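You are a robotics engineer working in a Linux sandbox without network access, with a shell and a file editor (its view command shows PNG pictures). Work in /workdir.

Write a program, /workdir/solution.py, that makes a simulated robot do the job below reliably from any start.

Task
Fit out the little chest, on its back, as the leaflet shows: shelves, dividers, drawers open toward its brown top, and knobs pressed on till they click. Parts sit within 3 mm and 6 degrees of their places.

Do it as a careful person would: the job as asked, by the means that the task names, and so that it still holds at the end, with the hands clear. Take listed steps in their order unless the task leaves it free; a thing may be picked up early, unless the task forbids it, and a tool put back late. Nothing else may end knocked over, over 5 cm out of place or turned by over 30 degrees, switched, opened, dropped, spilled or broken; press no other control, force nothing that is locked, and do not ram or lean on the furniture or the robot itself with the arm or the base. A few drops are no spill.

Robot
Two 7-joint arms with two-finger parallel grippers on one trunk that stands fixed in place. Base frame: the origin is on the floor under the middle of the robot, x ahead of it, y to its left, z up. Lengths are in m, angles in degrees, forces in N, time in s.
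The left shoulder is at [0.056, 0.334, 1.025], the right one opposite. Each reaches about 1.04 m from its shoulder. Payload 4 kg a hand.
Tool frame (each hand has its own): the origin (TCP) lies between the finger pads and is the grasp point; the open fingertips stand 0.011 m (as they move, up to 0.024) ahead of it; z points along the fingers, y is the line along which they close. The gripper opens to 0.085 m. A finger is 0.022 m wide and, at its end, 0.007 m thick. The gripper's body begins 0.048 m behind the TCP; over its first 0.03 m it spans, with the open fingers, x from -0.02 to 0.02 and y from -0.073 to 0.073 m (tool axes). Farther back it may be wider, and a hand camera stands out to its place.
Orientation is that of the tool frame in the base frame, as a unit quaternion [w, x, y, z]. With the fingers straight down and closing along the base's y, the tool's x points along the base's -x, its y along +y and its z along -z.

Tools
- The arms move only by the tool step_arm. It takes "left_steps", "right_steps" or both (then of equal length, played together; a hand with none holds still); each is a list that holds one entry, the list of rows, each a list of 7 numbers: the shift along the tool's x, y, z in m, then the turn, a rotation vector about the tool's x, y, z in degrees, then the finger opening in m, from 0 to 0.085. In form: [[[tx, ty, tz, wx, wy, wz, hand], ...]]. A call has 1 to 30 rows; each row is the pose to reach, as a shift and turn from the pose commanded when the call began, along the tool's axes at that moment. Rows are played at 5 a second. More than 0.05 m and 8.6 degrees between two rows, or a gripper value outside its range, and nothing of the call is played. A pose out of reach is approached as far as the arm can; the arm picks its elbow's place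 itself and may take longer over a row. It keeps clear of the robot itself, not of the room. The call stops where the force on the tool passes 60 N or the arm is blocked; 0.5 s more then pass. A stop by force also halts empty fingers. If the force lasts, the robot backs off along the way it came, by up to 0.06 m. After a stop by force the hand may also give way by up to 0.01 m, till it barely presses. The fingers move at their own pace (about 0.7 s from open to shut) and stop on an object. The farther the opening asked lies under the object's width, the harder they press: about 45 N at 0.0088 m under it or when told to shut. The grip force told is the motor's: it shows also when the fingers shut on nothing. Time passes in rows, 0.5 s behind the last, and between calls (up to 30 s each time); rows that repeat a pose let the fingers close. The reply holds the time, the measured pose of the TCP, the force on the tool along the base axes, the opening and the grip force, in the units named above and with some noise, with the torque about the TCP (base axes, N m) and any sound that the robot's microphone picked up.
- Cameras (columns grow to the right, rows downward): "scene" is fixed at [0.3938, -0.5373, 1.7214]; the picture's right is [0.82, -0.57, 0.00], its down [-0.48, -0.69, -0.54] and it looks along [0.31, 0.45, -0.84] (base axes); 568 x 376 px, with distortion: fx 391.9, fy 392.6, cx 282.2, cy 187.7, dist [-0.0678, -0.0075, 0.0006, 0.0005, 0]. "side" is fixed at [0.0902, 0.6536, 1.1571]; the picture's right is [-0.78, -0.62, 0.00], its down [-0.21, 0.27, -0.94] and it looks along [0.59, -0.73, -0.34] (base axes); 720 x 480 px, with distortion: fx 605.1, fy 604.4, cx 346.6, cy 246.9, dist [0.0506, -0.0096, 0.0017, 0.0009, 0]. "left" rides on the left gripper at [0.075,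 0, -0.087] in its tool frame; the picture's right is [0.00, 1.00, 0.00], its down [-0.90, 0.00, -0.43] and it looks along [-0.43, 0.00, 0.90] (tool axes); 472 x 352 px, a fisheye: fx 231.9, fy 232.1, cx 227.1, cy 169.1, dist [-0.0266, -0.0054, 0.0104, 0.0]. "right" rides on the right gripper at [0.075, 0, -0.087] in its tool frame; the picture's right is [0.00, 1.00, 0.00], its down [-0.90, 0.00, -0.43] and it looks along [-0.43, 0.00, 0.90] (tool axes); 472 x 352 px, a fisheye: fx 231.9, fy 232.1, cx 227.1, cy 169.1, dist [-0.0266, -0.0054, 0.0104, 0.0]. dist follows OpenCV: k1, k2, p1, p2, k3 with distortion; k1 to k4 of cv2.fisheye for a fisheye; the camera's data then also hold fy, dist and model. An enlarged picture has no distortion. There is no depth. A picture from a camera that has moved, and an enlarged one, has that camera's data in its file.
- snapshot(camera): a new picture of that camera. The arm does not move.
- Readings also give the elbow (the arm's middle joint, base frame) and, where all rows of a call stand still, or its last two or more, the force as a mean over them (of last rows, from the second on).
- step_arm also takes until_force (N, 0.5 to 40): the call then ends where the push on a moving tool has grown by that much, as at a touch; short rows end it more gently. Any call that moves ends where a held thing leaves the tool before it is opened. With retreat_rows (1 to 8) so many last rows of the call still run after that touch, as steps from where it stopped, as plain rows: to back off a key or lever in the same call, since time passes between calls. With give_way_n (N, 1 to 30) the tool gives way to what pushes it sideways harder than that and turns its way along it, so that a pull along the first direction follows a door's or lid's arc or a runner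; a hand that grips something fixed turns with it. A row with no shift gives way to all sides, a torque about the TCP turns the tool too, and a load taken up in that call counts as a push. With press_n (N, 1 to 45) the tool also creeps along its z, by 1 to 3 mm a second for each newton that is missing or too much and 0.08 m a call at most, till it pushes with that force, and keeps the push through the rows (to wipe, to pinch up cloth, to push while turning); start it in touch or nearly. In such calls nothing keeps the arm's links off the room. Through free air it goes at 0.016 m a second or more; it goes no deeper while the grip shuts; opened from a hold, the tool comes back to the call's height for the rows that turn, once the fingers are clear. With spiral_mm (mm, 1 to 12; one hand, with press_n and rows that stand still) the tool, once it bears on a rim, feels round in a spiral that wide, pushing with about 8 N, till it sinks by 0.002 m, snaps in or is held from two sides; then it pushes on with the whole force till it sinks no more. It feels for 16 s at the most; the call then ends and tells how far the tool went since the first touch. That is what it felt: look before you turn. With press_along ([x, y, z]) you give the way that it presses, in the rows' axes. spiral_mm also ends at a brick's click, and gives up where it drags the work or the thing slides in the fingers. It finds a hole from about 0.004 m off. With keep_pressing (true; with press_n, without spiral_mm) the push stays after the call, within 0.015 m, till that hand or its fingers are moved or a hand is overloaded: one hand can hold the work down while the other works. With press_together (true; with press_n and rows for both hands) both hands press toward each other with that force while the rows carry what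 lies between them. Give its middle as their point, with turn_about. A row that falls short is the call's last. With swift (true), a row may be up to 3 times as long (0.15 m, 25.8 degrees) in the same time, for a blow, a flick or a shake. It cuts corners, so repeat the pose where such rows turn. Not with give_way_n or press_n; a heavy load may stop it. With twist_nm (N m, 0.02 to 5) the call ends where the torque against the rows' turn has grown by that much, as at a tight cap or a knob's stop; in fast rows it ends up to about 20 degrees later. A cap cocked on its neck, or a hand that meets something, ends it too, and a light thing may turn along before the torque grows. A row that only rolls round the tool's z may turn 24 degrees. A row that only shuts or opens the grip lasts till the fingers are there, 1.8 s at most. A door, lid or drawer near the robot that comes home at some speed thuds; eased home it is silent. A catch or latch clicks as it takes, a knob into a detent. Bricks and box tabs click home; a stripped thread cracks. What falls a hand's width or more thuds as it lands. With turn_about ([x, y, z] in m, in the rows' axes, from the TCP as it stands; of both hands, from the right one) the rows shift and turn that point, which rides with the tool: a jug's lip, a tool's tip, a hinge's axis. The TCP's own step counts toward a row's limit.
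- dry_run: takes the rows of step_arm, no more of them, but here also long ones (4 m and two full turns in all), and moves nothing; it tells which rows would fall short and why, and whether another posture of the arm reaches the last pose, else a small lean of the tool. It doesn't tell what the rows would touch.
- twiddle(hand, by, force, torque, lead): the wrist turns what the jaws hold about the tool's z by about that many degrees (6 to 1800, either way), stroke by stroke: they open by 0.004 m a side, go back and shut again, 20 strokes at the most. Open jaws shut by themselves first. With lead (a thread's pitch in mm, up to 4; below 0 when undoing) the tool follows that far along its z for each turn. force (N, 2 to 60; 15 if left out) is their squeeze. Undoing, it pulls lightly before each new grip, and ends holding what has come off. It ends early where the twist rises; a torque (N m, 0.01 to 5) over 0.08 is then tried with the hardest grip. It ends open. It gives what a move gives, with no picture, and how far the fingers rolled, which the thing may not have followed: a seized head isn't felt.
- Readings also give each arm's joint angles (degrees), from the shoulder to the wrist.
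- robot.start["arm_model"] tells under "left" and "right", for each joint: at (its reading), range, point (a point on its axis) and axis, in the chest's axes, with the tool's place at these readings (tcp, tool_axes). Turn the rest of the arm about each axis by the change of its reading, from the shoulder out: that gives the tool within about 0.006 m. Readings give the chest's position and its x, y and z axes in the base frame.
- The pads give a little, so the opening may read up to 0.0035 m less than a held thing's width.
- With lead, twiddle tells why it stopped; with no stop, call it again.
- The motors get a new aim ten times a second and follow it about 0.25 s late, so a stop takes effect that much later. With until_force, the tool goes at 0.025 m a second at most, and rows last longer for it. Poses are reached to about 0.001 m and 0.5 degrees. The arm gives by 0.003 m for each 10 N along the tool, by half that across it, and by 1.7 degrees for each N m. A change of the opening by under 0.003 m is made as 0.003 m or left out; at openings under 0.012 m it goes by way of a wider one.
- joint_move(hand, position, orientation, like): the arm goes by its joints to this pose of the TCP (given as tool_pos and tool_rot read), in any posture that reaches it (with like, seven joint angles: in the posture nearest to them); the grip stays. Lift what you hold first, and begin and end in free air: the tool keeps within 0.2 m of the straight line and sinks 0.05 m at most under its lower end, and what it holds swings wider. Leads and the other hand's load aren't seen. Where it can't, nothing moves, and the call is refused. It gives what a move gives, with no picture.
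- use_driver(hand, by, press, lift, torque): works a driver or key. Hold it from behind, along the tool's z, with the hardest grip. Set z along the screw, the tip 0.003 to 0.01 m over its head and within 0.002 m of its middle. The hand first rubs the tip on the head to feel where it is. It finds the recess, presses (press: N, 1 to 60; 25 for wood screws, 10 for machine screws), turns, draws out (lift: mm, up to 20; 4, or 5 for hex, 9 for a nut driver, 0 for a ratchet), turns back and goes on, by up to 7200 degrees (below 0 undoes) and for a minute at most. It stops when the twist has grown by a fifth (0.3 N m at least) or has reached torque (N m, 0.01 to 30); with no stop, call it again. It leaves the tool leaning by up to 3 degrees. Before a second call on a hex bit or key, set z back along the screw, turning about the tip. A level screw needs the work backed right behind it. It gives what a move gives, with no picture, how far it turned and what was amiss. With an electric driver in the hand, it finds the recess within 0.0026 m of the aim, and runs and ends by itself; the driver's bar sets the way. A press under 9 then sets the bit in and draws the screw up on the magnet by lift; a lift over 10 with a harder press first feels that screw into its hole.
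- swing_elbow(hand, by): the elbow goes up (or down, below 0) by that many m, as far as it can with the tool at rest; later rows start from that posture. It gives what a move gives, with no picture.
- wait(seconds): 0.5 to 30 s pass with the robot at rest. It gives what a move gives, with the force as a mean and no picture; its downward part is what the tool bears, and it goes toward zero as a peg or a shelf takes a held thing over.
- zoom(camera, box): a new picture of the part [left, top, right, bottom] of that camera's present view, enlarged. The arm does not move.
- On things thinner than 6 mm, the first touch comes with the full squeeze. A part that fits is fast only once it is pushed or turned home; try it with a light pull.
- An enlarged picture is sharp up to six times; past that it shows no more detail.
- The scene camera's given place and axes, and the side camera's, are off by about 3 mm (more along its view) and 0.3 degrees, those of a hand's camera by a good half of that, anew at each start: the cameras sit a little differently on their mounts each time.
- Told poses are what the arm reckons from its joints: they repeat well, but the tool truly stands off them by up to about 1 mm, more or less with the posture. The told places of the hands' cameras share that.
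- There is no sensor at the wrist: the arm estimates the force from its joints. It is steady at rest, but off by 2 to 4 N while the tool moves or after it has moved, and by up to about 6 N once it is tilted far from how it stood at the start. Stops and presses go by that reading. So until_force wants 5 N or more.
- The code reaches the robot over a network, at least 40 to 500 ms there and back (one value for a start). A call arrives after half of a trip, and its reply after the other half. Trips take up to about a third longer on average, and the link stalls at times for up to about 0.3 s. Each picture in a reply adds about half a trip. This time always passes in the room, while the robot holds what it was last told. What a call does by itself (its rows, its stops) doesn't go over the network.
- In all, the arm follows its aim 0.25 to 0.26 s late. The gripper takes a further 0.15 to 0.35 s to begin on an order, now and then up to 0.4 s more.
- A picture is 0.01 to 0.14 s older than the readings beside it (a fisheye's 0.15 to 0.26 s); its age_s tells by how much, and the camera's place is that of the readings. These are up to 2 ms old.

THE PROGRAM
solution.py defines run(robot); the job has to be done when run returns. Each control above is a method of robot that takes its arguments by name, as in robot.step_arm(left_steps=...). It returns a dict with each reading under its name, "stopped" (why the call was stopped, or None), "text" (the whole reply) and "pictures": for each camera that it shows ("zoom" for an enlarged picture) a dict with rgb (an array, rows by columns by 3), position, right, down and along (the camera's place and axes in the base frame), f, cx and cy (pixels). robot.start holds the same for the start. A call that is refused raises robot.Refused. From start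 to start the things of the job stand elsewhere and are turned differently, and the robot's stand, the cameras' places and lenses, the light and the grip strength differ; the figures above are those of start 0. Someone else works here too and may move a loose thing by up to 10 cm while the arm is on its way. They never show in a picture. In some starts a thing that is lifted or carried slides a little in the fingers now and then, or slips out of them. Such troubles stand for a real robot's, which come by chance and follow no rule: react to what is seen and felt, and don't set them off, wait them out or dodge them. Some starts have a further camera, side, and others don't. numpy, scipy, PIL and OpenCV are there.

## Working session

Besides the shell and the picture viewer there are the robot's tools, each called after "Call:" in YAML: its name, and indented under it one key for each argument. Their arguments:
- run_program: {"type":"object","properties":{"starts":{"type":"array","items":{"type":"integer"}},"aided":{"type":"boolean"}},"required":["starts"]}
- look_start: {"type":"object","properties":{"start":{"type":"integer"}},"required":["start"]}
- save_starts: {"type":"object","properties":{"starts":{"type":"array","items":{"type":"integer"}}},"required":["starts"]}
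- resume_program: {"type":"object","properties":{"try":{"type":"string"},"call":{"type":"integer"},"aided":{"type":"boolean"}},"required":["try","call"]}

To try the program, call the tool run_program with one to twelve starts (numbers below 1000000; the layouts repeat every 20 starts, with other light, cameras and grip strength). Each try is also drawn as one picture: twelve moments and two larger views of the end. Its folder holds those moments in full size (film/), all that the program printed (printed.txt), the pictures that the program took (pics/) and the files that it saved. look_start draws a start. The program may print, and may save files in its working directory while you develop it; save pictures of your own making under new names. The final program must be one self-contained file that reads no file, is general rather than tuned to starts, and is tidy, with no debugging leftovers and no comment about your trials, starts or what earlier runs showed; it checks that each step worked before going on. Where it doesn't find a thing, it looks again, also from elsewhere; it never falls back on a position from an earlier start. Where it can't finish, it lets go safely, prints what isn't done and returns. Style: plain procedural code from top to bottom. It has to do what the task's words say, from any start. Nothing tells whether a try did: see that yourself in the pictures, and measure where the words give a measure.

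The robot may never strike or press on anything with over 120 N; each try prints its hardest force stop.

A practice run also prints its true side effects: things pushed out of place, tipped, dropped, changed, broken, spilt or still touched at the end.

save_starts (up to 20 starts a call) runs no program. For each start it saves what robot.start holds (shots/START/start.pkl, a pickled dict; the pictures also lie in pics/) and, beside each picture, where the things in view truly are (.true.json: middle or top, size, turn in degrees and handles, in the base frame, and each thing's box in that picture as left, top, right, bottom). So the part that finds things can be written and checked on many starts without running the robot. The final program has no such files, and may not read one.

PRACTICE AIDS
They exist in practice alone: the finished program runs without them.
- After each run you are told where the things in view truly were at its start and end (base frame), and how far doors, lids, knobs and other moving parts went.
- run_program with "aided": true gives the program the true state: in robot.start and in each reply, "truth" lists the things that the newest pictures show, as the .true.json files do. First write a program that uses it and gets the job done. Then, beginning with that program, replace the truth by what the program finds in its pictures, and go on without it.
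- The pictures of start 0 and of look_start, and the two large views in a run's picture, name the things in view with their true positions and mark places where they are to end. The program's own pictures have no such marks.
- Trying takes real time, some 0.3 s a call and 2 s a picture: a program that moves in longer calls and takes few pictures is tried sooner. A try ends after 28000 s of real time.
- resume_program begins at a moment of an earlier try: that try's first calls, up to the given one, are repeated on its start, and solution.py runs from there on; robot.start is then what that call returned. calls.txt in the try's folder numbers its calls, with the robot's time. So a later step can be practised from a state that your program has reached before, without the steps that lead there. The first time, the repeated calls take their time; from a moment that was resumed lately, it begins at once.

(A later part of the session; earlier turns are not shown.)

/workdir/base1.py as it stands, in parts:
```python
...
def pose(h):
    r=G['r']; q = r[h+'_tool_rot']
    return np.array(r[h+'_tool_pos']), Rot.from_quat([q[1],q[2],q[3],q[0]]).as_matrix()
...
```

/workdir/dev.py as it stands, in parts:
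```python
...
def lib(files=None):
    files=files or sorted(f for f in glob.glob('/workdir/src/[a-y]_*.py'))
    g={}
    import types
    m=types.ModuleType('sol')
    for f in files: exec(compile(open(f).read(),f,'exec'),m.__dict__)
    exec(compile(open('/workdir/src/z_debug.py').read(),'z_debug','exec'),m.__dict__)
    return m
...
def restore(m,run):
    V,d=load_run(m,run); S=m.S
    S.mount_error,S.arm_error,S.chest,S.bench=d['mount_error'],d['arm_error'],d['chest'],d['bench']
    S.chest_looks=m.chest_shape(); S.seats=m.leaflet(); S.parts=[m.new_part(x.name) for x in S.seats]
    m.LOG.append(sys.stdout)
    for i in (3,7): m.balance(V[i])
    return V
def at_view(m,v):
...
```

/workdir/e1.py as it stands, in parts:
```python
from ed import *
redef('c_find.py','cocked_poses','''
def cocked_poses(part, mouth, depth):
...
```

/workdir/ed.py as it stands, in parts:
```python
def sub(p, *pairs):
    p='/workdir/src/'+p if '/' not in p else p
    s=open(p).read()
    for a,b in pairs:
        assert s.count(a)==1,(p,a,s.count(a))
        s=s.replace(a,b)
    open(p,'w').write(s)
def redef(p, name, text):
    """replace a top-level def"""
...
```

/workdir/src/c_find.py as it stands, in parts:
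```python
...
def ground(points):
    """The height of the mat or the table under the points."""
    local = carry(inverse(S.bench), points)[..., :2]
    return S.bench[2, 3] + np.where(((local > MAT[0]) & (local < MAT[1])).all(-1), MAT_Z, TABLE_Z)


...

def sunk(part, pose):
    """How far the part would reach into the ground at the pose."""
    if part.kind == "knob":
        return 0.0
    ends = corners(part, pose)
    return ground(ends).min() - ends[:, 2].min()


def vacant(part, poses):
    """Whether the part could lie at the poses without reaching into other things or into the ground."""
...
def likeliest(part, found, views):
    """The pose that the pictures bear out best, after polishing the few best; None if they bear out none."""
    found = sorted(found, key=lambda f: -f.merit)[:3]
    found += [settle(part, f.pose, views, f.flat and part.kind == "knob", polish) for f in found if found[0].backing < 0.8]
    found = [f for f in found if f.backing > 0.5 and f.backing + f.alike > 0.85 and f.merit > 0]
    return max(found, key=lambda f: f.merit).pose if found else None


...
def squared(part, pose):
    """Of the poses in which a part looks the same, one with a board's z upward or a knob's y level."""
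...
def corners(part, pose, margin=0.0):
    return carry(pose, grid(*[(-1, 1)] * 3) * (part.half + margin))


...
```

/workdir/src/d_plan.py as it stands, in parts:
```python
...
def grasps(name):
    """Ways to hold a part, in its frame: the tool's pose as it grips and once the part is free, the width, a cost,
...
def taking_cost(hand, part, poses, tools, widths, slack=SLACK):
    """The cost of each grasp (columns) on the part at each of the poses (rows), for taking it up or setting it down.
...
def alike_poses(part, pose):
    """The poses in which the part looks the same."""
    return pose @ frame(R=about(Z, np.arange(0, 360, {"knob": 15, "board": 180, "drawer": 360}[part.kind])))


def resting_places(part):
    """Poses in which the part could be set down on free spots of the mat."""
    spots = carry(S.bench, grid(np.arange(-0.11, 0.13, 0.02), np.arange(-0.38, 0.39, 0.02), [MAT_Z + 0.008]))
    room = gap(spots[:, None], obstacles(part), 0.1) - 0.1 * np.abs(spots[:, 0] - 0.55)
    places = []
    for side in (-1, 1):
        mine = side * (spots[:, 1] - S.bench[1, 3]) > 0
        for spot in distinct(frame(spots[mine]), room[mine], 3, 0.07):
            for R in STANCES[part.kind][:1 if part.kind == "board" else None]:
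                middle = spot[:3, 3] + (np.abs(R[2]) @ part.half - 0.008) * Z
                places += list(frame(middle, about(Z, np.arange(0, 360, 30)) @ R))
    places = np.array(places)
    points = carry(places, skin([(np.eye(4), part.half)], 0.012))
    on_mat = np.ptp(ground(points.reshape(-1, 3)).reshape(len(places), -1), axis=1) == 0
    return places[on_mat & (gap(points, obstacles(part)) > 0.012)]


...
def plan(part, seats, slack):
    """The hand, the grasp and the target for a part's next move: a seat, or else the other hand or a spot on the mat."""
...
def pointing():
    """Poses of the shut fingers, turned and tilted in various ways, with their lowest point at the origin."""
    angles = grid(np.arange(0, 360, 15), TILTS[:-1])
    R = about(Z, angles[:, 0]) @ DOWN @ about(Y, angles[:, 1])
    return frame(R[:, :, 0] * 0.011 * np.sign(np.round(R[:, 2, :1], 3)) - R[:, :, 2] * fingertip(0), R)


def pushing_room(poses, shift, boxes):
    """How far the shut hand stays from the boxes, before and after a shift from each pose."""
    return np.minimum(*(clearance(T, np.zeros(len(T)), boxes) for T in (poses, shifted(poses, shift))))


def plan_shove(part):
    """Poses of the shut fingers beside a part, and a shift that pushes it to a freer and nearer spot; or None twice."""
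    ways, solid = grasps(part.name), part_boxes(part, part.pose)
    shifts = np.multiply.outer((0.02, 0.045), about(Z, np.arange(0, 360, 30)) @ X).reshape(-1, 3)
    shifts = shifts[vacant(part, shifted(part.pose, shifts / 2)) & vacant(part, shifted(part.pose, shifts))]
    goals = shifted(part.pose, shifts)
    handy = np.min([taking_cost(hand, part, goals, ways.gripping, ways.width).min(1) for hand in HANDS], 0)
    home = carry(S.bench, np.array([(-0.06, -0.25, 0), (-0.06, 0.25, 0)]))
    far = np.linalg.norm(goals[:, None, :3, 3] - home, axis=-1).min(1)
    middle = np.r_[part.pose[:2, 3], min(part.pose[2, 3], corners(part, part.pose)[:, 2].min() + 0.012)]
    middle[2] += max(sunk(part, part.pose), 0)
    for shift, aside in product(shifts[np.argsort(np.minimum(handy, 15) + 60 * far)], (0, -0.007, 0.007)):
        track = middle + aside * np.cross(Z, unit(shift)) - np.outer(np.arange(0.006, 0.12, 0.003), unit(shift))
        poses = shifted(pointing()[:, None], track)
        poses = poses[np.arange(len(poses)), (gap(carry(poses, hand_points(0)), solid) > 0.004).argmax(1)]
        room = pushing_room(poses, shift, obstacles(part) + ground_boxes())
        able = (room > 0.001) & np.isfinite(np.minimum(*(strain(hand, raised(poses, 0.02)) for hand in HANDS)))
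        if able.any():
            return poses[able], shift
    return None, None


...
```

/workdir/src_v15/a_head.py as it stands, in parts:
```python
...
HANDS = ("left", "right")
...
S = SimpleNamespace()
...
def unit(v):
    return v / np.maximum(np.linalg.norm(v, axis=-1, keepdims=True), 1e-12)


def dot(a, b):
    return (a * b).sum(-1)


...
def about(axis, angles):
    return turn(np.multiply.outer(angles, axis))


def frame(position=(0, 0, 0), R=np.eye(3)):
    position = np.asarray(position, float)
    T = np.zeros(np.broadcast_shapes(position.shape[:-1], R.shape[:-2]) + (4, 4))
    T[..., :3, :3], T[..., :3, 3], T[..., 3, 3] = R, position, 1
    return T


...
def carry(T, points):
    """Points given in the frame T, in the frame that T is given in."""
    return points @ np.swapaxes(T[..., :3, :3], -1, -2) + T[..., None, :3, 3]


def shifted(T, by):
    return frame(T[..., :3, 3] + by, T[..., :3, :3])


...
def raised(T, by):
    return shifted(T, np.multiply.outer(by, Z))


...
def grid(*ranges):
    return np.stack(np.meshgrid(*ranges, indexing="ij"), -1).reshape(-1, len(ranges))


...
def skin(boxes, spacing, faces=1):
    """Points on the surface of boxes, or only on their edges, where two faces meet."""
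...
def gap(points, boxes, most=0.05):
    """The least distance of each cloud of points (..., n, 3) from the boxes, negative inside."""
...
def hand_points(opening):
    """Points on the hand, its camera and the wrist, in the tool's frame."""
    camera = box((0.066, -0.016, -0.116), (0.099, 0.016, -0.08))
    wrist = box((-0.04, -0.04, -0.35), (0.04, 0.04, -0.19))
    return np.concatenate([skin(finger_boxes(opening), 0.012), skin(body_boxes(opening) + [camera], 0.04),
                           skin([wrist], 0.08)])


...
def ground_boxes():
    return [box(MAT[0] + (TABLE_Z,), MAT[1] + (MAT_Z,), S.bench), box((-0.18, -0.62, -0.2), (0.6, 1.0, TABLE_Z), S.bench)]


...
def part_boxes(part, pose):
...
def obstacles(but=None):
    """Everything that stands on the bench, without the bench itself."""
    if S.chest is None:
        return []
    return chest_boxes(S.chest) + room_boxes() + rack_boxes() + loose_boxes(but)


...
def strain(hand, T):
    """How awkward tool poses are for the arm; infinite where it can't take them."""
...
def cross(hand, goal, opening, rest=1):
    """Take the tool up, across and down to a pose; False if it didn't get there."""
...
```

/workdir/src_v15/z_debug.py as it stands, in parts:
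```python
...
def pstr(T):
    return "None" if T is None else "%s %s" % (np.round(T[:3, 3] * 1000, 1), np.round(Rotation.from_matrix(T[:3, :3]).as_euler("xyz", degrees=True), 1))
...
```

```bash
cd /workdir && sed -n 1,140p src/b_vision.py; grep -c "\] hunt" runs/0{19,20,21,22}_*/log.txt 2>/dev/null | grep -v ":0"; ls runs | tr '\n' ' '
```

```text
# ---------------------------------------------------------------- how things look

# Middle hue, spread of hue, least and most saturation.
HUES = {"red": (2, 11, 0.3, 1), "yellow": (50, 11, 0.6, 1), "green": (126, 22, 0.26, 1), "blue": (222, 18, 0.17, 1),
        "purple": (271, 22, 0.17, 1), "pink": (333, 17, 0.14, 1), "wood": (33, 16, 0.24, 0.68)}
CREAM, BEVEL = np.array([1.04, 1.0, 0.915]), 0.0005


def line(start, end, first, second, radius=0.0, crease=True):
    """Samples of an edge between faces with the normals given: point, direction, normals, rounding, whether it is a crease."""
    start, end = np.array(start, float), np.array(end, float)
    length = np.linalg.norm(end - start)
    share = np.linspace(0.0012 / length, 1 - 0.0012 / length, max(int(length / 0.0022), 2))[:, None]
    return [np.r_[point, (end - start) / length, first, second, radius, crease] for point in start + share * (end - start)]


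def box_edges(low, high):
    edges, middle, half = [], (low + high) / 2, (high - low) / 2
    for k in range(3):
        along, a, b = np.roll(np.eye(3), -k, 0)
        for first, second in ((a, b), (a, -b), (-a, b), (-a, -b)):
            centre = middle + (first + second) * half
            edges += line(centre - along * half, centre + along * half, first, second, BEVEL)
    return edges


def drum_edges(radius, low, high, ends, bevel=0.0002):
    """The outline of an upright cylinder, with the rims of the ends named."""
    edges = []
    for R in about(Z, np.arange(0, 360, 90)):
        corner = R @ (X + Y) * radius
        edges += line(corner + low * Z, corner + high * Z, R @ X, R @ Y, radius, False)
    for R in about(Z, np.linspace(0, 360, int(12 + 3000 * radius), endpoint=False)):
        edges += [np.r_[R @ X * radius + (high if end > 0 else low) * Z, R @ Y, R @ X, end * Z, bevel, True] for end in ends]
    return edges


def box_faces(low, high, colour, spacing=0.007, weight=1.0):
    """Samples of a box's faces: point, normal and area, with the colour's name."""
    low, high = np.array(low, float), np.array(high, float)
    counts = np.ceil((high - low) / spacing).astype(int)
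    middles = [a + (b - a) * (np.arange(n) + 0.5) / n for a, b, n in zip(low, high, counts)]
    faces = []
    for k in range(3):
        for side, level in ((-1, low[k]), (1, high[k])):
            points = grid(*[[level] if i == k else middles[i] for i in range(3)])
            area = np.prod(np.delete(high - low, k)) / len(points) * weight
            faces += [(np.r_[point, side * np.eye(3)[k], area], colour) for point in points]
    return faces


def shape(edges, faces, boxes):
    """A thing's looks, with the samples shuffled so that any part of them is spread all over it."""
    order = np.random.default_rng(0).permutation
    edges, faces = order(np.array(edges)), [faces[i] for i in order(len(faces))]
    patches = np.array([face for face, _ in faces])
    names, colours = np.unique([colour for _, colour in faces], return_inverse=True)
    return SimpleNamespace(edge=edges[:, :3], along=edges[:, 3:6], first=edges[:, 6:9], second=edges[:, 9:12],
                           radius=edges[:, 12:13], crease=edges[:, 13] > 0, face=patches[:, :3], normal=patches[:, 3:6],
                           area=patches[:, 6] / patches[:, 6].sum(), names=names, colour=colours, boxes=boxes)


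def chest_shape():
    edges, faces = [], []
    rows = [-INNER[0]] + [x + side * GROOVE for x, _ in sorted(SHELF_PLACES) for side in (-1, 1)] + [INNER[0]]
    edges += line((-OUTER[0], -OUTER[1], 0), (-OUTER[0], OUTER[1], 0), Z, -X)
    for side in (-1, 1):
        edges += line((side * INNER[0], -INNER[1], 0), (side * INNER[0], INNER[1], 0), Z, -side * X)
        edges += line((-OUTER[0], side * OUTER[1], 0), (OUTER[0], side * OUTER[1], 0), Z, side * Y)
        for k, (a, b) in enumerate(zip(rows, rows[1:])):
            y = side * (GROOVE_END if k % 2 else INNER[1])
            edges += line((a, y, 0), (b, y, 0), Z, -side * Y)
        for k, x in enumerate(rows[1:-1]):
            edges += line((x, side * INNER[1], 0), (x, side * GROOVE_END, 0), Z, -X if k % 2 else X)
        for x, y in DIVIDER_PLACES:
            edges += line((x - 0.021, y + side * GROOVE, -DEPTH), (x + 0.021, y + side * GROOVE, -DEPTH), Z, -side * Y)
        faces += box_faces((side * 0.076 - 0.004, -0.09, -0.01), (side * 0.076 + 0.004, 0.09, 0), "white", 0.01)
        faces += box_faces((-0.07, side * 0.0865 - 0.004, -0.01), (0.07, side * 0.0865 + 0.004, 0), "white", 0.01)
    faces += box_faces((0.083, -0.095, -0.01), (0.087, 0.095, 0.002), "wood", 0.01, 4)
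    return shape(edges, [face for face in faces if face[0][5] > 0], [])


def board_shape(half, racked):
    """A board; one in its rack is sunk in it, lit on top and shaded on its sides."""
    low = racked * RACK * Z - half
    faces = box_faces(low, half, "shaded" if racked else "wood", 0.008)
    if racked:
        faces = [face for face in faces if face[0][5] == 0]
        faces += [face for face in box_faces(low, half, "lit", 0.003, 5) if face[0][5] > 0]
    return shape(box_edges(low, half), faces, [(np.eye(4), half)])


def rack_shape(half, slots):
    """A rack, by the rims of its slots and its outer edges."""
    edges = box_edges(-half, half)
    for T, size in slots:
        for along, out in ((X, Y), (X, -Y), (Y, X), (Y, -X)):
            edges += line(T[:3, 3] + (out + Z - along) * size, T[:3, 3] + (out + Z + along) * size, Z, -out)
    return shape(edges, box_faces(-half, half, "wood", 0.05), [])


def drawer_shape(half, colour):
    w, d, h = half
    joint = h - PLATE
    edges = box_edges(-half, half) + drum_edges(PEG_RADIUS, h, h + PEG_HEIGHT, (1,), 0.0012)
    for side in (-1, 1):
        edges += line((-w, side * d, joint), (w, side * d, joint), side * Y, side * Y)
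        edges += line((side * w, -d, joint), (side * w, d, joint), side * X, side * X)
        edges += line((side * (w - WALL), d, WALL - h), (side * (w - WALL), d, joint), Y, Y)
    edges += line((WALL - w, d, WALL - h), (w - WALL, d, WALL - h), Y, Y)
    faces = [face for face in box_faces((-w, -d, joint), half, colour, 0.006, 2.5) if face[0][5] >= 0]
    faces += [face for face in box_faces(-half, (w, d, joint), "wood", 0.01) if face[0][5] <= 0]
    return shape(edges, faces, [(np.eye(4), half)])


def knob_shape():
    top = KNOB[2] / 2
    neck = top - HEAD_HEIGHT
    edges = drum_edges(HEAD_RADIUS, neck, top - DOME, (-1, 1)) + drum_edges(STEM_RADIUS, -top, neck, (-1,))
    edges += [np.r_[R @ X * PEG_RADIUS - top * Z, R @ Y, -Z, -Z, 0, True] for R in about(Z, np.arange(0, 360, 24))]
    outline = np.array([(0.0045, -top), (0.0067, -top), (0.0067, neck), (0.0084, neck),
                        (0.0084, top - DOME), (0.0055, top - 0.001), (0, top)])
    faces = []
    for R, (start, end) in product(about(Z, np.arange(0, 360, 30)), zip(outline, outline[1:])):
        for radius, height in start + np.outer((0.2, 0.8), end - start):
            out, up = unit(end - start)[::-1] * (1, -1)
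            faces.append((np.r_[R @ (radius, 0, height), R @ (out, 0, up), radius * np.linalg.norm(end - start)], "white"))
    boxes = [box((-0.96 * radius, -0.26 * radius, low), (0.96 * radius, 0.26 * radius, high), frame(R=R))
             for radius, low, high in ((HEAD_RADIUS, neck, top - DOME), (STEM_RADIUS, -top, neck), (0.006, 0, top - 0.001))
             for R in about(Z, np.arange(0, 180, 30))]
    return shape(edges, faces, boxes)


# ---------------------------------------------------------------- reading pictures

def camera(view):
    return view.fix @ shifted(view.told, S.arm_error[view.hand]) @ S.mount_error[view.hand]

runs/021_start4208/log.txt:1
runs/022_start4227/log.txt:2
runs/022_start4232/log.txt:1
002_start0 003_start6 004_start6 005_start6 006_start11 006_start12 006_start16 006_start17 007_start0 007_start13 007_start16 007_start6 008_start21 008_start22 008_start23 008_start24 008_start25 008_start26 008_start27 008_start28 008_start29 008_start32 008_start33 008_start36 009_start24 009_start25 010_start23 011_start40 011_start41 011_start42 011_start43 011_start44 011_start47 011_start50 011_start51 011_start52 011_start54 011_start55 011_start57 012_start60 012_start61 012_start62 012_start65 012_start66 012_start68 012_start69 012_start73 012_start76 012_start78 013_start60 013_start63 013_start64 013_start67 013_start70 013_start71 013_start74 013_start75 013_start77 013_start79 014_start40 014_start42 014_start54 014_start60 014_start62 014_start74 015_start100 015_start102 015_start103 015_start105 015_start108 015_start109 015_start111 015_start113 015_start114 015_start116 015_start118 015_start119 016_start109 017_start109 018_start120 018_start121 018_start122 018_start124 018_start125 018_start126 018_start127 018_start130 018_start132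 018_start134 018_start135 018_start137 019_start4200 019_start4201 019_start4202 019_start4203 019_start4204 019_start4205 019_start4206 019_start4207 019_start4208 019_start4209 020_start4210 020_start4211 020_start4212 020_start4213 020_start4214 020_start4215 020_start4216 020_start4217 020_start4218 020_start4219 021_start4208 022_start4223 022_start4225 022_start4227 022_start4228 022_start4229 022_start4230 022_start4231 022_start4232 022_start4234 022_start4238 023_start4240 023_start4241 023_start4242 023_start4244 023_start4246 023_start4253 023_start4255 023_start4256 023_start4257 023_start4259 024_start4244 025_start4244 
```

```bash
cd /workdir && python3 - <<'EOF'
from ed import *
redef('c_find.py','sunk','''
def sunk(part, pose):
    """How far the part would reach into the ground at the pose."""
    points = carry(pose, part.looks.face)
    return max(ground(points).min() - points[:, 2].min(), 0)
''')
sub('d_plan.py',('''.min() + 0.012)]
    middle[2] += max(sunk(part, part.pose), 0)
''','''.min() + 0.012) + sunk(part, part.pose)]
'''))
EOF
grep -n "sunk" src/*.py; ./build.sh; for r in $(grep -l "\] hunt" runs/01[1-8]*/log.txt runs/02*/log.txt | cut -d/ -f2); do [ -f runs/$r/views.pkl ] && echo $r; done | tr '\n' ' '; nproc
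```

```text
src/b_vision.py:86:    """A board; one in its rack is sunk in it, lit on top and shaded on its sides."""
src/c_find.py:103:def sunk(part, pose):
src/c_find.py:156:    merit = (backing + 0.4 * alike + 0.03 * flat - 50 * max(sunk(part, pose) - 0.0012, 0)) * vacant(part, pose) * borne
src/c_find.py:373:    shift, sunk, angle = grid(np.arange(-0.03, 0.031, 0.003), np.arange(0.001, depth, 0.004), angles).T
src/c_find.py:375:    poses = frame(np.c_[shift, 0 * shift, np.abs(R[:, 2]) @ part.half - sunk], R)
src/d_plan.py:253:    middle = np.r_[part.pose[:2, 3], min(part.pose[2, 3], corners(part, part.pose)[:, 2].min() + 0.012) + sunk(part, part.pose)]
2275 solution.py
011_start40 011_start41 011_start43 011_start47 011_start50 011_start51 011_start52 011_start55 011_start57 012_start60 012_start61 012_start62 012_start65 012_start66 012_start68 012_start69 012_start73 012_start76 012_start78 013_start60 013_start63 013_start64 013_start67 013_start70 013_start71 013_start74 013_start75 013_start77 013_start79 014_start40 014_start42 014_start54 014_start60 014_start62 014_start74 015_start100 015_start108 015_start109 015_start118 018_start120 018_start121 018_start122 018_start124 018_start125 018_start127 018_start130 018_start132 018_start134 018_start135 018_start137 021_start4208 022_start4227 022_start4232 025_start4244 2
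```

Call:
resume_program:
  try: "023_start4244"
  call: 159

```text
start 4244: the program ran to its end; ended at 812 s after 200 calls; force stops 0; side effects: none; picture: runs/026_start4244/film.png
truly, at the start (base frame, m): chest shelf middle [0.765, 0.245, 0.794], turned -90.0 degrees; chest shelf middle [0.815, 0.245, 0.794], turned -90.0 degrees; chest divider middle [0.69, 0.235, 0.797], turned -90.0 degrees; chest divider middle [0.69, 0.19, 0.797], turned -90.0 degrees; chest divider middle [0.69, 0.145, 0.797], turned -90.0 degrees; red little drawer middle [0.711, -0.462, 0.794], turned -103.0 degrees; yellow little drawer middle [0.748, 0.373, 0.803], turned -148.0 degrees; blue little drawer middle [0.715, -0.17, 0.803], turned 0.0 degrees; green little drawer middle [0.793, -0.292, 0.803], turned -46.0 degrees; pink little drawer middle [0.62, -0.185, 0.803], turned -90.0 degrees; purple little drawer middle [0.866, -0.146, 0.802], turned 180.0 degrees; drawer knob middle [0.75, -0.377, 0.778], turned -30.0 degrees; drawer knob middle [0.619, -0.391, 0.778], turned 151.0 degrees; drawer knob middle [0.682, 0.373, 0.778], turned -165.0 degrees; drawer knob middle [0.63, 0.296, 0.778], turned -167.0 degrees; drawer knob middle [0.529, 0.272, 0.778], turned 12.0 degrees
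truly, at the end (base frame, m): chest shelf middle [0.655, 0.0, 0.806], turned -90.0 degrees; chest shelf middle [0.705, 0.0, 0.806], turned -90.0 degrees; chest divider middle [0.761, 0.125, 0.772], turned -134.0 degrees; chest divider middle [0.729, 0.028, 0.803], turned -90.0 degrees; chest divider middle [0.68, 0.0, 0.803], turned -90.0 degrees; red little drawer middle [0.711, -0.462, 0.794], turned -103.0 degrees; yellow little drawer middle [0.748, 0.373, 0.803], turned -148.0 degrees; blue little drawer middle [0.715, -0.17, 0.803], turned 0.0 degrees; green little drawer middle [0.793, -0.292, 0.803], turned -46.0 degrees; pink little drawer middle [0.62, -0.185, 0.803], turned -90.0 degrees; purple little drawer middle [0.866, -0.146, 0.802], turned 180.0 degrees; drawer knob middle [0.75, -0.377, 0.778], turned -30.0 degrees; drawer knob middle [0.619, -0.391, 0.778], turned 151.0 degrees; drawer knob middle [0.682, 0.373, 0.778], turned -165.0 degrees; drawer knob middle [0.63, 0.296, 0.778], turned -167.0 degrees; drawer knob middle [0.529, 0.272, 0.778], turned 12.0 degrees
divider False
Not done: divider, red, yellow, blue, green, pink, purple, knob, knob, knob, knob, knob, knob
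```

```bash
cd /workdir && grep -v " view \|  \. [lr] n[0-9]* .*w85" runs/026_start4244/log.txt | cut -c1-175 | awk '/hunt/{f=1} f' | head -70
```

```text
[ 42  385.9 c 97.0] hunt 0.100 [0.7205, 0.1193, 0.8007] False v11 divider [748.8 123.2 771.3] [-89.9  -0.   90.1] [(0.28, 0.01), (0.21, 0.01), (0.07, 0.0), (0.09, -0.01), (0.1
[ 45  401.7 c 98.9] inspect divider [748.2 122.4 770.5] [-90.   -0.1  89.6] [(0.71, 1.41), (0.78, 1.44), (0.71, 1.41), (0.8, 1.43), (0.8, 1.42), (0.79, 1.43)]
[ 45  401.7 c107.4] JOB divider None
[ 45  401.7 c110.0] SHOVE divider [0.02 0.   0.  ]
[ 46  416.5 c110.1]    . l n1 [0.727 0.152 0.899] err [-0.1 -0.5 -0.2] 0.1 F [0.6, 0.3, -1.3] M [-0.29, -0.23, -0.12] w0.0 q [-1, 47, -24, 73, -54] ey0.31   
[ 47  418.3 c110.1]    . l n0 [0.706 0.127 0.818] err [-0.4 -0.5 -0.1] 0.2 F [1.2, 1.3, -0.8] M [-0.29, 0.18, -0.02] w0.0 q [0, 57, -39, 65, -73] ey0.32  {'joint': 1} 
[ 48  419.3 c110.1]    . l n2 [0.706 0.127 0.819] err [-0.1 -0.2  0.3] 0.2 F [1.2, 1.5, -0.8] M [-0.3, 0.17, -0.02] w0.0 q [0, 57, -39, 65, -73] ey0.32   
[ 49  421.1 c110.1]    . l n6 [0.706 0.127 0.798] err [-0.1 -0.1 -0.3] 0.2 F [0.6, 1.2, -0.8] M [-0.19, 0.24, 0.04] w0.0 q [0, 57, -39, 64, -72] ey0.32 T {'until_force': 8} 
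[ 50  423.1 c110.1]    . l n7 [0.731 0.127 0.8  ] err [-0.  -0.7  1.5] 0.2 F [-1.0, 2.3, 3.4] M [-0.57, 0.27, -0.2] w0.0 q [0, 48, -38, 68, -75] ey0.32 T {'until_force': 8} 
[ 52  425.4 c110.1]    . l n3 [0.727 0.127 0.8  ] err [ 1.6 -0.   1.4] 0.4 F [1.4, 0.4, 0.9] M [-0.39, 0.05, -0.09] w0.0 q [0, 50, -38, 67, -74] ey0.32   
[ 54  428.4 c110.1]    . l n7 [0.725 0.127 0.838] err [-1.9 -0.  -2.2] 0.3 F [0.7, 1.9, -1.0] M [-0.23, 0.21, -0.01] w0.0 q [0, 49, -38, 70, -77] ey0.32   
[ 55  430.4 c110.2]    . l n1 [0.725 0.127 0.838] err [0.  0.  0.1] 0.0 F [0.8, 1.8, -1.0] M [-0.22, 0.21, -0.02] w84.7 q [0, 49, -38, 70, -77] ey0.32   
[ 56  431.9 c110.2]    . l n0 [0.729 0.145 0.899] err [-0.1 -0.6  0.4] 0.4 F [0.6, 1.2, -1.1] M [-0.2, 0.01, 0.31] w84.7 q [0, 57, -25, 62, -67] ey0.30  {'joint': 1} 
[ 57  432.9 c110.2]    . l n2 [0.73  0.145 0.898] err [ 0.1 -0.4  0.2] 0.3 F [0.6, 1.0, -1.2] M [-0.19, 0.01, 0.3] w84.7 q [0, 57, -25, 61, -67] ey0.30   
[ 58  432.9 c112.2] inspect divider [752.9 122.7 771.3] [90.  -0.1 89.3] [(0.27, 0.62), (0.41, 0.81), (0.48, 1.0), (0.8, 1.51), (0.8, 1.51), (0.8, 1.51)]
[ 58  432.9 c121.5] JOB divider None
[ 58  432.9 c122.0] SHOVE divider [0.02 0.   0.  ]
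[ 59  446.6 c122.0]    . l n1 [0.73  0.145 0.898] err [ 0.1 -0.3  0.2] 0.2 F [0.7, 1.2, -1.1] M [-0.2, 0.03, 0.3] w0.0 q [0, 57, -25, 61, -67] ey0.30   
[ 60  448.1 c122.0]    . l n0 [0.711 0.128 0.819] err [ 0.2 -0.1  0.2] 0.3 F [0.2, 2.4, 0.4] M [-0.33, -0.09, 0.09] w0.0 q [0, 55, -38, 65, -74] ey0.32  {'joint': 1} 
[ 61  449.1 c122.0]    . l n2 [0.711 0.127 0.819] err [ 0.1 -0.3  0.1] 0.3 F [0.2, 2.4, 0.1] M [-0.35, -0.08, 0.1] w0.0 q [0, 55, -38, 65, -74] ey0.32   
[ 62  450.9 c122.0]    . l n6 [0.711 0.127 0.799] err [-0.  -0.4 -0. ] 0.2 F [0.5, 2.3, -0.5] M [-0.39, -0.09, 0.19] w0.0 q [0, 56, -38, 64, -73] ey0.32 T {'until_force': 8} 
[ 63  452.8 c122.0]    . l n7 [0.736 0.127 0.8  ] err [-0.  -0.3  1.7] 0.3 F [-0.8, 1.5, 3.2] M [-0.21, 0.07, -0.01] w0.0 q [0, 46, -38, 68, -76] ey0.32 T {'until_force': 8} 
[ 65  455.1 c122.0]    . l n3 [0.731 0.128 0.8  ] err [1.5 0.3 1.5] 0.5 F [0.9, 0.9, 1.8] M [-0.34, -0.08, 0.14] w0.0 q [0, 49, -38, 67, -75] ey0.32   
[ 67  458.2 c122.0]    . l n7 [0.73  0.127 0.839] err [-1.  -0.8 -1.4] 0.3 F [0.1, 2.6, -1.6] M [-0.56, -0.02, 0.21] w0.0 q [0, 48, -37, 70, -78] ey0.32   
[ 68  460.1 c122.1]    . l n1 [0.73  0.127 0.839] err [-0.1 -0.1 -0.1] 0.4 F [1.9, 1.2, -0.2] M [-0.19, 0.19, 0.08] w84.7 q [0, 47, -37, 71, -78] ey0.32   
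[ 69  461.6 c122.1]    . l n0 [0.734 0.145 0.899] err [ 0.1 -0.7 -0.1] 0.2 F [0.7, 1.3, -1.1] M [-0.33, 0.11, 0.14] w84.7 q [0, 56, -25, 62, -67] ey0.30  {'joint': 1} 
[ 70  462.5 c122.1]    . l n2 [0.734 0.145 0.899] err [ 0.3 -0.7  0.1] 0.3 F [0.4, 1.4, -1.2] M [-0.33, 0.07, 0.16] w84.7 q [0, 56, -25, 62, -67] ey0.30   
[ 71  462.5 c123.1] inspect divider [758.  122.3 771.2] [-90.   -0.1  89.1] [(0.45, 0.97), (0.48, 0.99), (0.41, 0.92), (0.81, 1.5), (0.81, 1.5), (0.81, 1.5)]
[ 71  462.5 c132.1] JOB divider None
[ 71  462.5 c133.7] SHOVE divider [-0.02  0.    0.  ]
[ 72  476.0 c133.7]    . l n1 [0.734 0.145 0.899] err [ 0.2 -0.4  0.1] 0.2 F [0.4, 1.5, -1.2] M [-0.36, 0.07, 0.16] w0.0 q [0, 56, -25, 62, -67] ey0.30   
[ 73  484.0 c133.7]    . l n0 [0.795 0.127 0.864] err [ 0.1 -0.1  0.3] 0.3 F [-0.6, 2.7, -1.4] M [-0.37, -0.2, -0.14] w0.0 q [-2, 54, -34, 50, 74] ey0.32  {'joint': 1} 
[ 74  485.2 c133.7]    . l n3 [0.795 0.126 0.818] err [ 0.1 -1.  -0.4] 0.1 F [0.2, 3.7, -1.3] M [-0.59, 0.08, -0.16] w0.0 q [-4, 56, -35, 46, 77] ey0.32   
[ 75  486.8 c133.7]    . l n5 [0.795 0.126 0.799] err [ 0.6 -0.2  0.4] 0.1 F [-0.1, 2.7, -1.1] M [-0.42, -0.09, -0.02] w0.0 q [-5, 56, -35, 44, 78] ey0.32 T {'until_force': 8}
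[ 76  488.8 c133.7]    . l n7 [0.77  0.127 0.8  ] err [0.2 0.4 1.7] 0.2 F [2.4, 3.2, 1.1] M [-0.47, -0.12, -0.08] w0.0 q [-5, 64, -38, 40, 82] ey0.33 T {'until_force': 8} 
[ 78  491.0 c133.7]    . l n3 [0.774 0.126 0.8  ] err [-1.1 -0.3  1.7] 0.1 F [-1.5, 2.7, 1.4] M [-0.38, -0.32, -0.04] w0.0 q [-5, 63, -37, 41, 81] ey0.32   
[ 79  493.0 c133.8]    . l n7 [0.775 0.126 0.839] err [ 0.7  0.1 -1.1] 0.2 F [-0.2, 2.3, -1.5] M [-0.5, -0.16, 0.0] w0.0 q [-4, 62, -36, 45, 78] ey0.32   
[ 80  494.8 c133.9]    . l n2 [0.775 0.126 0.899] err [ 0.7  0.1 -0.9] 0.2 F [-0.6, 3.1, -2.2] M [-0.55, -0.22, 0.1] w84.7 q [-2, 59, -34, 51, 73] ey0.32   
[ 81  498.6 c133.9]    . l n0 [0.71  0.127 0.9  ] err [-0.5 -0.2  0.1] 0.2 F [-0.6, 2.2, -0.8] M [-0.34, -0.11, 0.01] w84.7 q [1, 68, 23, 51, 79] ey0.20  {'joint': 1} 
[ 82  499.6 c133.9]    . l n2 [0.711 0.127 0.898] err [-0.2 -0.1 -0.3] 0.2 F [-1.0, 2.0, -0.2] M [-0.31, -0.09, 0.03] w84.7 q [1, 68, 23, 50, 79] ey0.20   
[ 83  499.6 c135.1] inspect divider [751.6 122.7 771.7] [-90.    0.   89.7] [(0.56, 0.93), (0.51, 0.79), (0.37, 0.29), (0.82, 0.89), (0.82, 0.91), (0.42, 0.48)]
[ 83  499.6 c143.2] JOB divider None
[ 83  499.6 c145.8] SHOVE divider [0.02 0.   0.  ]
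[ 84  513.0 c145.9]    . l n1 [0.711 0.126 0.909] err [-0.1 -0.8  0.3] 0.1 F [-1.8, 1.7, -0.8] M [-0.43, -0.17, -0.03] w0.0 q [1, 67, 23, 52, 79] ey0.20   
[ 85  521.8 c145.9]    . l n0 [0.709 0.127 0.908] err [-0.4 -0.4 -0.1] 0.2 F [0.9, 2.2, -1.1] M [-0.27, 0.14, 0.04] w0.0 q [0, 51, -36, 74, -81] ey0.32  {'joint': 1} 
[ 86  523.2 c145.9]    . l n4 [0.709 0.128 0.819] err [-0.7 -0.2  0.2] 0.2 F [0.9, 1.8, -1.0] M [-0.09, 0.14, 0.08] w0.0 q [0, 56, -38, 65, -74] ey0.33   
[ 87  525.0 c145.9]    . l n6 [0.71  0.128 0.798] err [-0.1 -0.1 -0.4] 0.2 F [1.5, 1.5, -0.4] M [-0.03, 0.17, 0.04] w0.0 q [-1, 56, -38, 64, -73] ey0.32 T {'until_force': 8} 
[ 88  527.0 c145.9]    . l n7 [0.734 0.127 0.8  ] err [-0.2 -0.4  1.6] 0.2 F [-1.3, 1.8, 2.5] M [-0.28, -0.01, 0.03] w0.0 q [0, 46, -37, 69, -77] ey0.32 T {'until_force': 8} 
[ 90  529.2 c145.9]    . l n3 [0.731 0.128 0.8  ] err [ 2.1 -0.2  1.6] 0.1 F [2.3, 2.4, 2.1] M [-0.38, -0.02, -0.04] w0.0 q [0, 48, -37, 68, -76] ey0.32   
[ 92  532.3 c145.9]    . l n7 [0.729 0.128 0.839] err [-1.3  0.  -1.4] 0.3 F [0.0, 2.3, -1.1] M [-0.23, -0.06, 0.01] w0.0 q [0, 47, -37, 71, -78] ey0.32   
[ 96  536.6 c146.8] inspect divider [755.8 121.8 771. ] [90.  -0.1 87.4] [(0.29, 0.65), (0.4, 0.81), (0.39, 0.94), (0.8, 1.53), (0.8, 1.52), (0.8, 1.53)]
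[ 96  536.6 c155.0] JOB divider None
[ 96  536.6 c156.5] SHOVE divider [0.02 0.   0.  ]
[ 97  549.0 c156.5]    . l n1 [0.733 0.145 0.899] err [ 0.1 -0.4  0.1] 0.1 F [0.1, 1.0, -1.6] M [-0.19, 0.07, 0.07] w0.0 q [0, 56, -25, 62, -67] ey0.30   
[ 98  550.5 c156.5]    . l n0 [0.714 0.127 0.818] err [ 0.1 -0.2 -0.4] 0.2 F [0.5, 1.3, -1.1] M [-0.27, 0.15, 0.11] w0.0 q [0, 54, -38, 66, -74] ey0.32  {'joint': 1} 
[ 99  551.5 c156.5]    . l n2 [0.714 0.126 0.818] err [-0.  -0.4 -0.1] 0.2 F [0.4, 1.4, -1.0] M [-0.27, 0.15, 0.11] w0.0 q [0, 54, -38, 66, -74] ey0.32   
[100  553.0 c156.5]    . l n5 [0.714 0.126 0.798] err [-0.3 -0.5 -0.2] 0.2 F [0.9, 1.9, -0.9] M [-0.27, 0.12, 0.01] w0.0 q [0, 55, -38, 64, -73] ey0.32 T {'until_force': 8} 
[101  555.0 c156.5]    . l n7 [0.739 0.126 0.8  ] err [ 0.5 -0.7  1.6] 0.2 F [-2.2, 2.7, 2.3] M [-0.35, -0.09, 0.08] w0.0 q [0, 45, -38, 69, -76] ey0.32 T {'until_force': 8} 
[103  557.3 c156.5]    . l n3 [0.734 0.126 0.8  ] err [ 1.4 -0.3  1.7] 0.5 F [2.4, 3.1, 1.6] M [-0.4, 0.11, -0.09] w0.0 q [0, 48, -38, 68, -76] ey0.32   
[105  560.4 c156.5]    . l n7 [0.733 0.127 0.839] err [-1.3  0.1 -1.7] 0.3 F [0.5, 3.4, -2.4] M [-0.64, -0.02, -0.01] w0.0 q [0, 47, -37, 71, -78] ey0.32   
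[109  564.5 c157.5] inspect divider [760.8 121.2 771. ] [-90.   -0.2  87.3] [(0.31, 0.55), (0.4, 0.73), (0.42, 0.88), (0.82, 1.52), (0.82, 1.52), (0.82, 1.52)]
[109  564.5 c165.8] JOB divider None
[109  564.5 c166.2] SHOVE divider [0.02 0.   0.  ]
[110  575.9 c166.3]    . l n1 [0.737 0.144 0.899] err [ 0.1 -0.9  0.1] 0.2 F [0.0, 1.5, -0.9] M [0.0, 0.07, 0.1] w0.0 q [0, 55, -25, 62, -67] ey0.30   
[111  578.0 c166.3]    . l n0 [0.719 0.125 0.864] err [-0.  -0.5  0.3] 0.3 F [0.7, 2.7, -2.0] M [-0.47, -0.09, -0.06] w0.0 q [0, 76, -45, 42, -93] ey0.31  {'joint': 1} 
[112  579.1 c166.3]    . l n3 [0.719 0.125 0.819] err [ 0.1 -0.1  0.2] 0.3 F [1.0, 2.2, -0.9] M [-0.43, 0.09, -0.02] w0.0 q [-1, 78, -47, 37, -89] ey0.31   
[113  580.9 c166.3]    . l n6 [0.72  0.125 0.798] err [ 0.2 -0.7 -0.3] 0.3 F [0.1, 1.8, -0.6] M [-0.32, 0.18, 0.03] w0.0 q [-2, 78, -48, 35, -87] ey0.31 T {'until_force': 8} 
[114  582.9 c166.3]    . l n7 [0.744 0.125 0.8  ] err [-0.3 -0.3  1.8] 0.3 F [-1.7, 3.4, 2.5] M [-0.5, -0.11, 0.0] w0.0 q [0, 72, -47, 39, -90] ey0.31 T {'until_force': 8} 
[116  585.2 c166.3]    . l n3 [0.74  0.125 0.8  ] err [ 1.5 -0.3  1.7] 0.3 F [2.1, 2.5, 1.2] M [-0.51, 0.08, -0.08] w0.0 q [0, 73, -47, 38, -89] ey0.31   
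[118  588.3 c166.3]    . l n7 [0.738 0.125 0.838] err [-1.2  0.1 -2. ] 0.3 F [0.4, 2.9, -1.3] M [-0.34, 0.08, 0.02] w0.0 q [1, 72, -45, 42, -93] ey0.30   
```

```bash
cd /workdir && python3 - <<'EOF'
from ed import *
redef('d_plan.py','plan_shove','''
def plan_shove(part):
    """Poses of the shut fingers beside a part, and a shift that pushes it to a freer and nearer spot; or None twice."""
    ways, solid = grasps(part.name), part_boxes(part, part.pose)
    shifts = np.multiply.outer((0.02, 0.045), about(Z, np.arange(0, 360, 30)) @ X).reshape(-1, 3)
    shifts = shifts[vacant(part, shifted(part.pose, shifts / 2)) & vacant(part, shifted(part.pose, shifts))]
    goals = shifted(part.pose, shifts)
    handy = np.min([taking_cost(hand, part, goals, ways.gripping, ways.width).min(1) for hand in HANDS], 0)
    home = carry(S.bench, np.array([(-0.06, -0.25, 0), (-0.06, 0.25, 0)]))
    far = np.linalg.norm(goals[:, None, :3, 3] - home, axis=-1).min(1)
    heights = corners(part, part.pose)[:, 2] + sunk(part, part.pose)
    middle = np.r_[part.pose[:2, 3], heights.min() + min(0.35 * np.ptp(heights), 0.012)]
    for shift, aside in product(shifts[np.argsort(np.minimum(handy, 15) + 60 * far)], (0, -0.007, 0.007)):
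        poses = pointing()
        poses = poses[0.022 * dot(poses[:, :3, 2], unit(shift)) < heights.max() - middle[2] - 0.003]
        track = middle + aside * np.cross(Z, unit(shift)) - np.outer(np.arange(0.006, 0.12, 0.003), unit(shift))
        poses = shifted(poses[:, None], track)
        poses = poses[np.arange(len(poses)), (gap(carry(poses, hand_points(0)), solid) > 0.004).argmax(1)]
        room = pushing_room(poses, shift, obstacles(part) + ground_boxes())
        able = (room > 0.001) & np.isfinite(np.minimum(*(strain(hand, raised(poses, 0.02)) for hand in HANDS)))
        if able.any():
            return poses[able], shift
    return None, None
''')
EOF
cat > nook3.py <<'EOF'
from dev import *
m=lib(); S=m.S; V=restore(m,'025_start4244')
v=V[-1]; at_view(m,v); part=S.parts[2]
seats=[s for s in S.seats if s.name=='divider' and s.part is None]
est=part.pose; hunted=V[14].parts[2][1]
true=m.frame((.748,.124,.7724),hunted[:3,:3])
for name,p in (('est',est),('hunt',hunted),('true',true)):
    part.pose=p
    for k in range(5):
        job=m.plan(part,seats,m.SLACK) or m.plan(part,seats,m.TIGHT)
        if job: print(name,'JOB',job.hand,job.width,m.pstr(job.source@job.gripping)); break
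        poses,shift=m.plan_shove(part)
        print(name,m.pstr(part.pose),shift,poses is not None and np.round(poses[:,:3,2],2).tolist()[:6],flush=True)
        if shift is None: break
        part.pose=m.shifted(part.pose,shift)
EOF
python3 nook3.py
```

```text
est [748.  122.  769.4] [-89.6  -0.1  89.2] [0.02 0.   0.  ] [[-0.0, -0.57, -0.82], [-0.0, -0.57, -0.82]]
est [768.  122.  769.4] [-89.6  -0.1  89.2] [-0.01732051  0.01        0.        ] [[0.15, -0.55, -0.82], [0.15, -0.55, -0.82]]
est [750.7 132.  769.4] [-89.6  -0.1  89.2] [ 0.01       -0.01732051  0.        ] [[0.0, 0.0, -1.0], [0.0, 0.0, -1.0]]
est [760.7 114.6 769.4] [-89.6  -0.1  89.2] [-0.01732051  0.01        0.        ] [[0.15, -0.55, -0.82], [0.15, -0.55, -0.82]]
est [743.4 124.6 769.4] [-89.6  -0.1  89.2] [0.02 0.   0.  ] [[-0.15, -0.55, -0.82], [-0.0, -0.57, -0.82], [-0.15, -0.55, -0.82], [-0.0, -0.57, -0.82]]
hunt [748.6 123.2 771.7] [-89.9  -0.   90. ] [0.02 0.   0.  ] [[-0.0, -0.57, -0.82], [-0.0, -0.57, -0.82]]
hunt [768.6 123.2 771.7] [-89.9  -0.   90. ] [-0.01732051 -0.01        0.        ] [[0.21, -0.37, -0.91], [0.19, -0.19, -0.96], [0.37, -0.21, -0.91], [0.27, -0.07, -0.96], [0.21, -0.37, -0.91], [0.19, -0.19, -0.96]]
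hunt [751.3 113.2 771.7] [-89.9  -0.   90. ] [0.02 0.   0.  ] [[-0.15, -0.55, -0.82], [-0.0, -0.57, -0.82], [-0.15, -0.55, -0.82], [-0.0, -0.57, -0.82]]
hunt [771.3 113.2 771.7] [-89.9  -0.   90. ] [-0.02  0.    0.  ] [[0.15, -0.55, -0.82], [0.21, -0.37, -0.91], [0.29, -0.5, -0.82], [0.41, -0.41, -0.82], [0.15, -0.55, -0.82], [0.29, -0.5, -0.82]]
hunt [751.3 113.2 771.7] [-89.9  -0.   90. ] [0.02 0.   0.  ] [[-0.15, -0.55, -0.82], [-0.0, -0.57, -0.82], [-0.15, -0.55, -0.82], [-0.0, -0.57, -0.82]]
true [748.  124.  772.4] [-89.9  -0.   90. ] [0.02 0.   0.  ] [[-0.15, -0.55, -0.82], [-0.0, -0.57, -0.82], [-0.15, -0.55, -0.82], [-0.0, -0.57, -0.82]]
true [768.  124.  772.4] [-89.9  -0.   90. ] [-0.01732051 -0.01        0.        ] [[0.19, -0.19, -0.96], [0.27, -0.07, -0.96], [0.19, -0.19, -0.96]]
true [750.7 114.  772.4] [-89.9  -0.   90. ] [0.02 0.   0.  ] [[-0.15, -0.55, -0.82], [-0.0, -0.57, -0.82], [-0.15, -0.55, -0.82], [-0.0, -0.57, -0.82]]
true [770.7 114.  772.4] [-89.9  -0.   90. ] [-0.02  0.    0.  ] [[0.15, -0.55, -0.82], [0.21, -0.37, -0.91], [0.29, -0.5, -0.82], [0.41, -0.41, -0.82], [0.15, -0.55, -0.82], [0.29, -0.5, -0.82]]
true [750.7 114.  772.4] [-89.9  -0.   90. ] [0.02 0.   0.  ] [[-0.15, -0.55, -0.82], [-0.0, -0.57, -0.82], [-0.15, -0.55, -0.82], [-0.0, -0.57, -0.82]]
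```

```bash
cd /workdir && cat > nook4.py <<'EOF'
from dev import *
m=lib(); S=m.S; V=restore(m,'025_start4244')
v=V[-1]; at_view(m,v); part=S.parts[2]
hunted=V[14].parts[2][1]; ways=m.grasps(part.name)
for yaw in (0,20,45,70,90,110,135,160):
  print('yaw',yaw)
  for y in (.132,.124,.116):
    row=''
    for x in np.arange(.748,.80,.005):
        T=m.frame((x,y,.7724),m.about(m.Z,yaw)@hunted[:3,:3]); part.pose=T
        src=m.alike_poses(part,T); src=np.r_[src,src@m.frame(R=m.about(m.X,180))]
        pts=m.carry(T,m.skin(m.part_boxes(part,np.eye(4)),0.003))
        if m.gap(pts,m.obstacles(part),0.002)<-0.001: row+='  #'; continue
        row+='%3d'%np.isfinite(m.taking_cost('left',part,src,ways.gripping,ways.width,m.TIGHT)).sum()
    print(y,row,flush=True)
EOF
python3 nook4.py
```

```text
yaw 0
0.132   #  #  #  #  #  #  #  #  #  #  #
0.124   #  # 24 56 48 24  0  0  0  0  0
0.116   #  # 32 40 40 24  0  0  0  0  0
yaw 20
0.132   #  #  #  #  #  #  #  #  #  #  #
0.124   #  #  #  #  #  #  #  #  #  #  #
0.116   #  #  #  #  #  #  # 32 40 16 24
yaw 45
0.132   #  #  #  #  #  #  #  #  #  #  #
0.124   #  #  #  #  #  #  #  #  #  #  #
0.116   #  #  #  #  #  #  #  #  #  #  #
yaw 70
0.132   #  #  #  #  #  #  #  #  #  #  #
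0.124   #  #  #  #  #  #  #  #  #  #  #
0.116   #  #  #  #  #  0  #  #  #  #  #
yaw 90
0.132   #  #  #  #  #  #  #  #  #  #  #
0.124   #  #  #  #  #  #  #  #  #  #  #
0.116   #  #  #  #  #  #  #  0  0  0  0
yaw 110
0.132   #  #  #  #  #  #  #  #  #  #  #
0.124   #  #  #  #  #  #  #  #  #  #  #
0.116   #  #  #  #  #  #  #  #  #  #  #
yaw 135
0.132   #  #  #  #  #  #  #  #  #  #  #
0.124   #  #  #  #  #  #  #  #  #  #  #
0.116   #  #  #  #  #  #  #  #  #  #  #
yaw 160
0.132   #  #  #  #  #  #  #  #  #  #  #
0.124   0  0  #  #  #  #  #  #  #  #  #
0.116   #  #  0  0  0  0  0  0  0  0  0
```

```bash
cd /workdir && python3 - <<'EOF'
from ed import *
sub('d_plan.py',('''STANCES[part.kind][:1 if part.kind == "board" else None]''','''STANCES[part.kind][:2 if part.kind == "board" else None]'''))
EOF
cat > nook3.py <<'EOF'
from dev import *
m=lib(); S=m.S; V=restore(m,'025_start4244')
v=V[-1]; at_view(m,v); part=S.parts[2]
seats=[s for s in S.seats if s.name=='divider' and s.part is None]
est=part.pose; hunted=V[14].parts[2][1]
true=m.frame((.748,.124,.7724),hunted[:3,:3])
for name,p in (('est',est),('hunt',hunted),('true',true)):
    part.pose=p
    for k in range(5):
        t=time.process_time(); job=m.plan(part,seats,m.SLACK) or m.plan(part,seats,m.TIGHT)
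        if job:
            print(name,'JOB',job.hand,job.width,job.slack,m.pstr(job.source@job.gripping),'->',m.pstr(job.target),job.seat is not None,'%.0fs'%(time.process_time()-t))
            if job.seat: break
            part.pose=m.squared(part,job.target); continue
        poses,shift=m.plan_shove(part)
        print(name,m.pstr(part.pose),shift,flush=True)
        if shift is None: break
        part.pose=m.shifted(part.pose,shift)
EOF
python3 nook3.py
```

```text
est [748.  122.  769.4] [-89.6  -0.1  89.2] [0.02 0.   0.  ]
est [768.  122.  769.4] [-89.6  -0.1  89.2] [-0.01732051  0.01        0.        ]
est [750.7 132.  769.4] [-89.6  -0.1  89.2] [ 0.01       -0.01732051  0.        ]
est [760.7 114.6 769.4] [-89.6  -0.1  89.2] [-0.01732051  0.01        0.        ]
est [743.4 124.6 769.4] [-89.6  -0.1  89.2] [0.02 0.   0.  ]
hunt JOB left 0.056 0.007 [748.6 124.5 792.4] [-179.9   25.    90. ] -> [570.4 379.3 772.4] [ 90.   0. -30.] False 7s
hunt JOB left 0.042 0.007 [570.4 379.3 792.9] [180.   0.  60.] -> [631.5  27.3 802.9] [  0.    0.  179.9] True 7s
true JOB left 0.056 0.007 [748.  121.4 792.6] [-179.9   16.    90. ] -> [570.4 379.3 772.4] [ 90.   0. -30.] False 7s
true JOB left 0.042 0.007 [570.4 379.3 792.9] [180.   0.  60.] -> [631.5  27.3 802.9] [  0.    0.  179.9] True 7s
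```

```bash
cd /workdir && python3 - <<'EOF'
from ed import *
sub('d_plan.py',('''[:, 2] + sunk(part, part.pose)
''','''[:, 2]
'''))
sub('c_find.py',('''    return max(found, key=lambda f: f.merit).pose if found else None
''','''    best = max(found, key=lambda f: f.merit, default=None)
    return best and raised(best.pose, sunk(part, best.pose))
'''),('''    shift, sunk, angle = grid(''','''    shift, inside, angle = grid('''),('''@ part.half - sunk], R)''','''@ part.half - inside], R)'''))
EOF
./build.sh; diff -r src src_v15 | grep '^[<>]' | cut -c1-170
```

```text
2279 solution.py
< def sunk(part, pose):
<     """How far the part would reach into the ground at the pose."""
<     points = carry(pose, part.looks.face)
<     return max(ground(points).min() - points[:, 2].min(), 0)
< 
< 
<     merit = (backing + 0.4 * alike + 0.03 * flat - 50 * max(sunk(part, pose) - 0.0012, 0)) * vacant(part, pose) * borne
>     merit = (backing + 0.4 * alike + 0.03 * flat) * vacant(part, pose) * borne
<     best = max(found, key=lambda f: f.merit, default=None)
<     return best and raised(best.pose, sunk(part, best.pose))
>     return max(found, key=lambda f: f.merit).pose if found else None
<     shift, inside, angle = grid(np.arange(-0.03, 0.031, 0.003), np.arange(0.001, depth, 0.004), angles).T
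>     shift, sunk, angle = grid(np.arange(-0.03, 0.031, 0.003), np.arange(0.001, depth, 0.004), angles).T
<     poses = frame(np.c_[shift, 0 * shift, np.abs(R[:, 2]) @ part.half - inside], R)
>     poses = frame(np.c_[shift, 0 * shift, np.abs(R[:, 2]) @ part.half - sunk], R)
<             for R in STANCES[part.kind][:2 if part.kind == "board" else None]:
>             for R in STANCES[part.kind][:1 if part.kind == "board" else None]:
<     heights = corners(part, part.pose)[:, 2]
<     middle = np.r_[part.pose[:2, 3], heights.min() + min(0.35 * np.ptp(heights), 0.012)]
<     for shift, aside in product(shifts[np.argsort(np.minimum(handy, 15) + 60 * far)], (0, -0.007, 0.007)):
<         poses = pointing()
<         poses = poses[0.022 * dot(poses[:, :3, 2], unit(shift)) < heights.max() - middle[2] - 0.003]
<         track = middle + aside * np.cross(Z, unit(shift)) - np.outer(np.arange(0.006, 0.12, 0.003), unit(shift))
<         poses = shifted(poses[:, None], track)
>     middle = np.r_[part.pose[:2, 3], min(part.pose[2, 3], corners(part, part.pose)[:, 2].min() + 0.012)]
>     for shift in shifts[np.argsort(np.minimum(handy, 15) + 60 * far)]:
>         poses = shifted(pointing()[:, None], middle - np.outer(np.arange(0.006, 0.12, 0.003), unit(shift)))
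```

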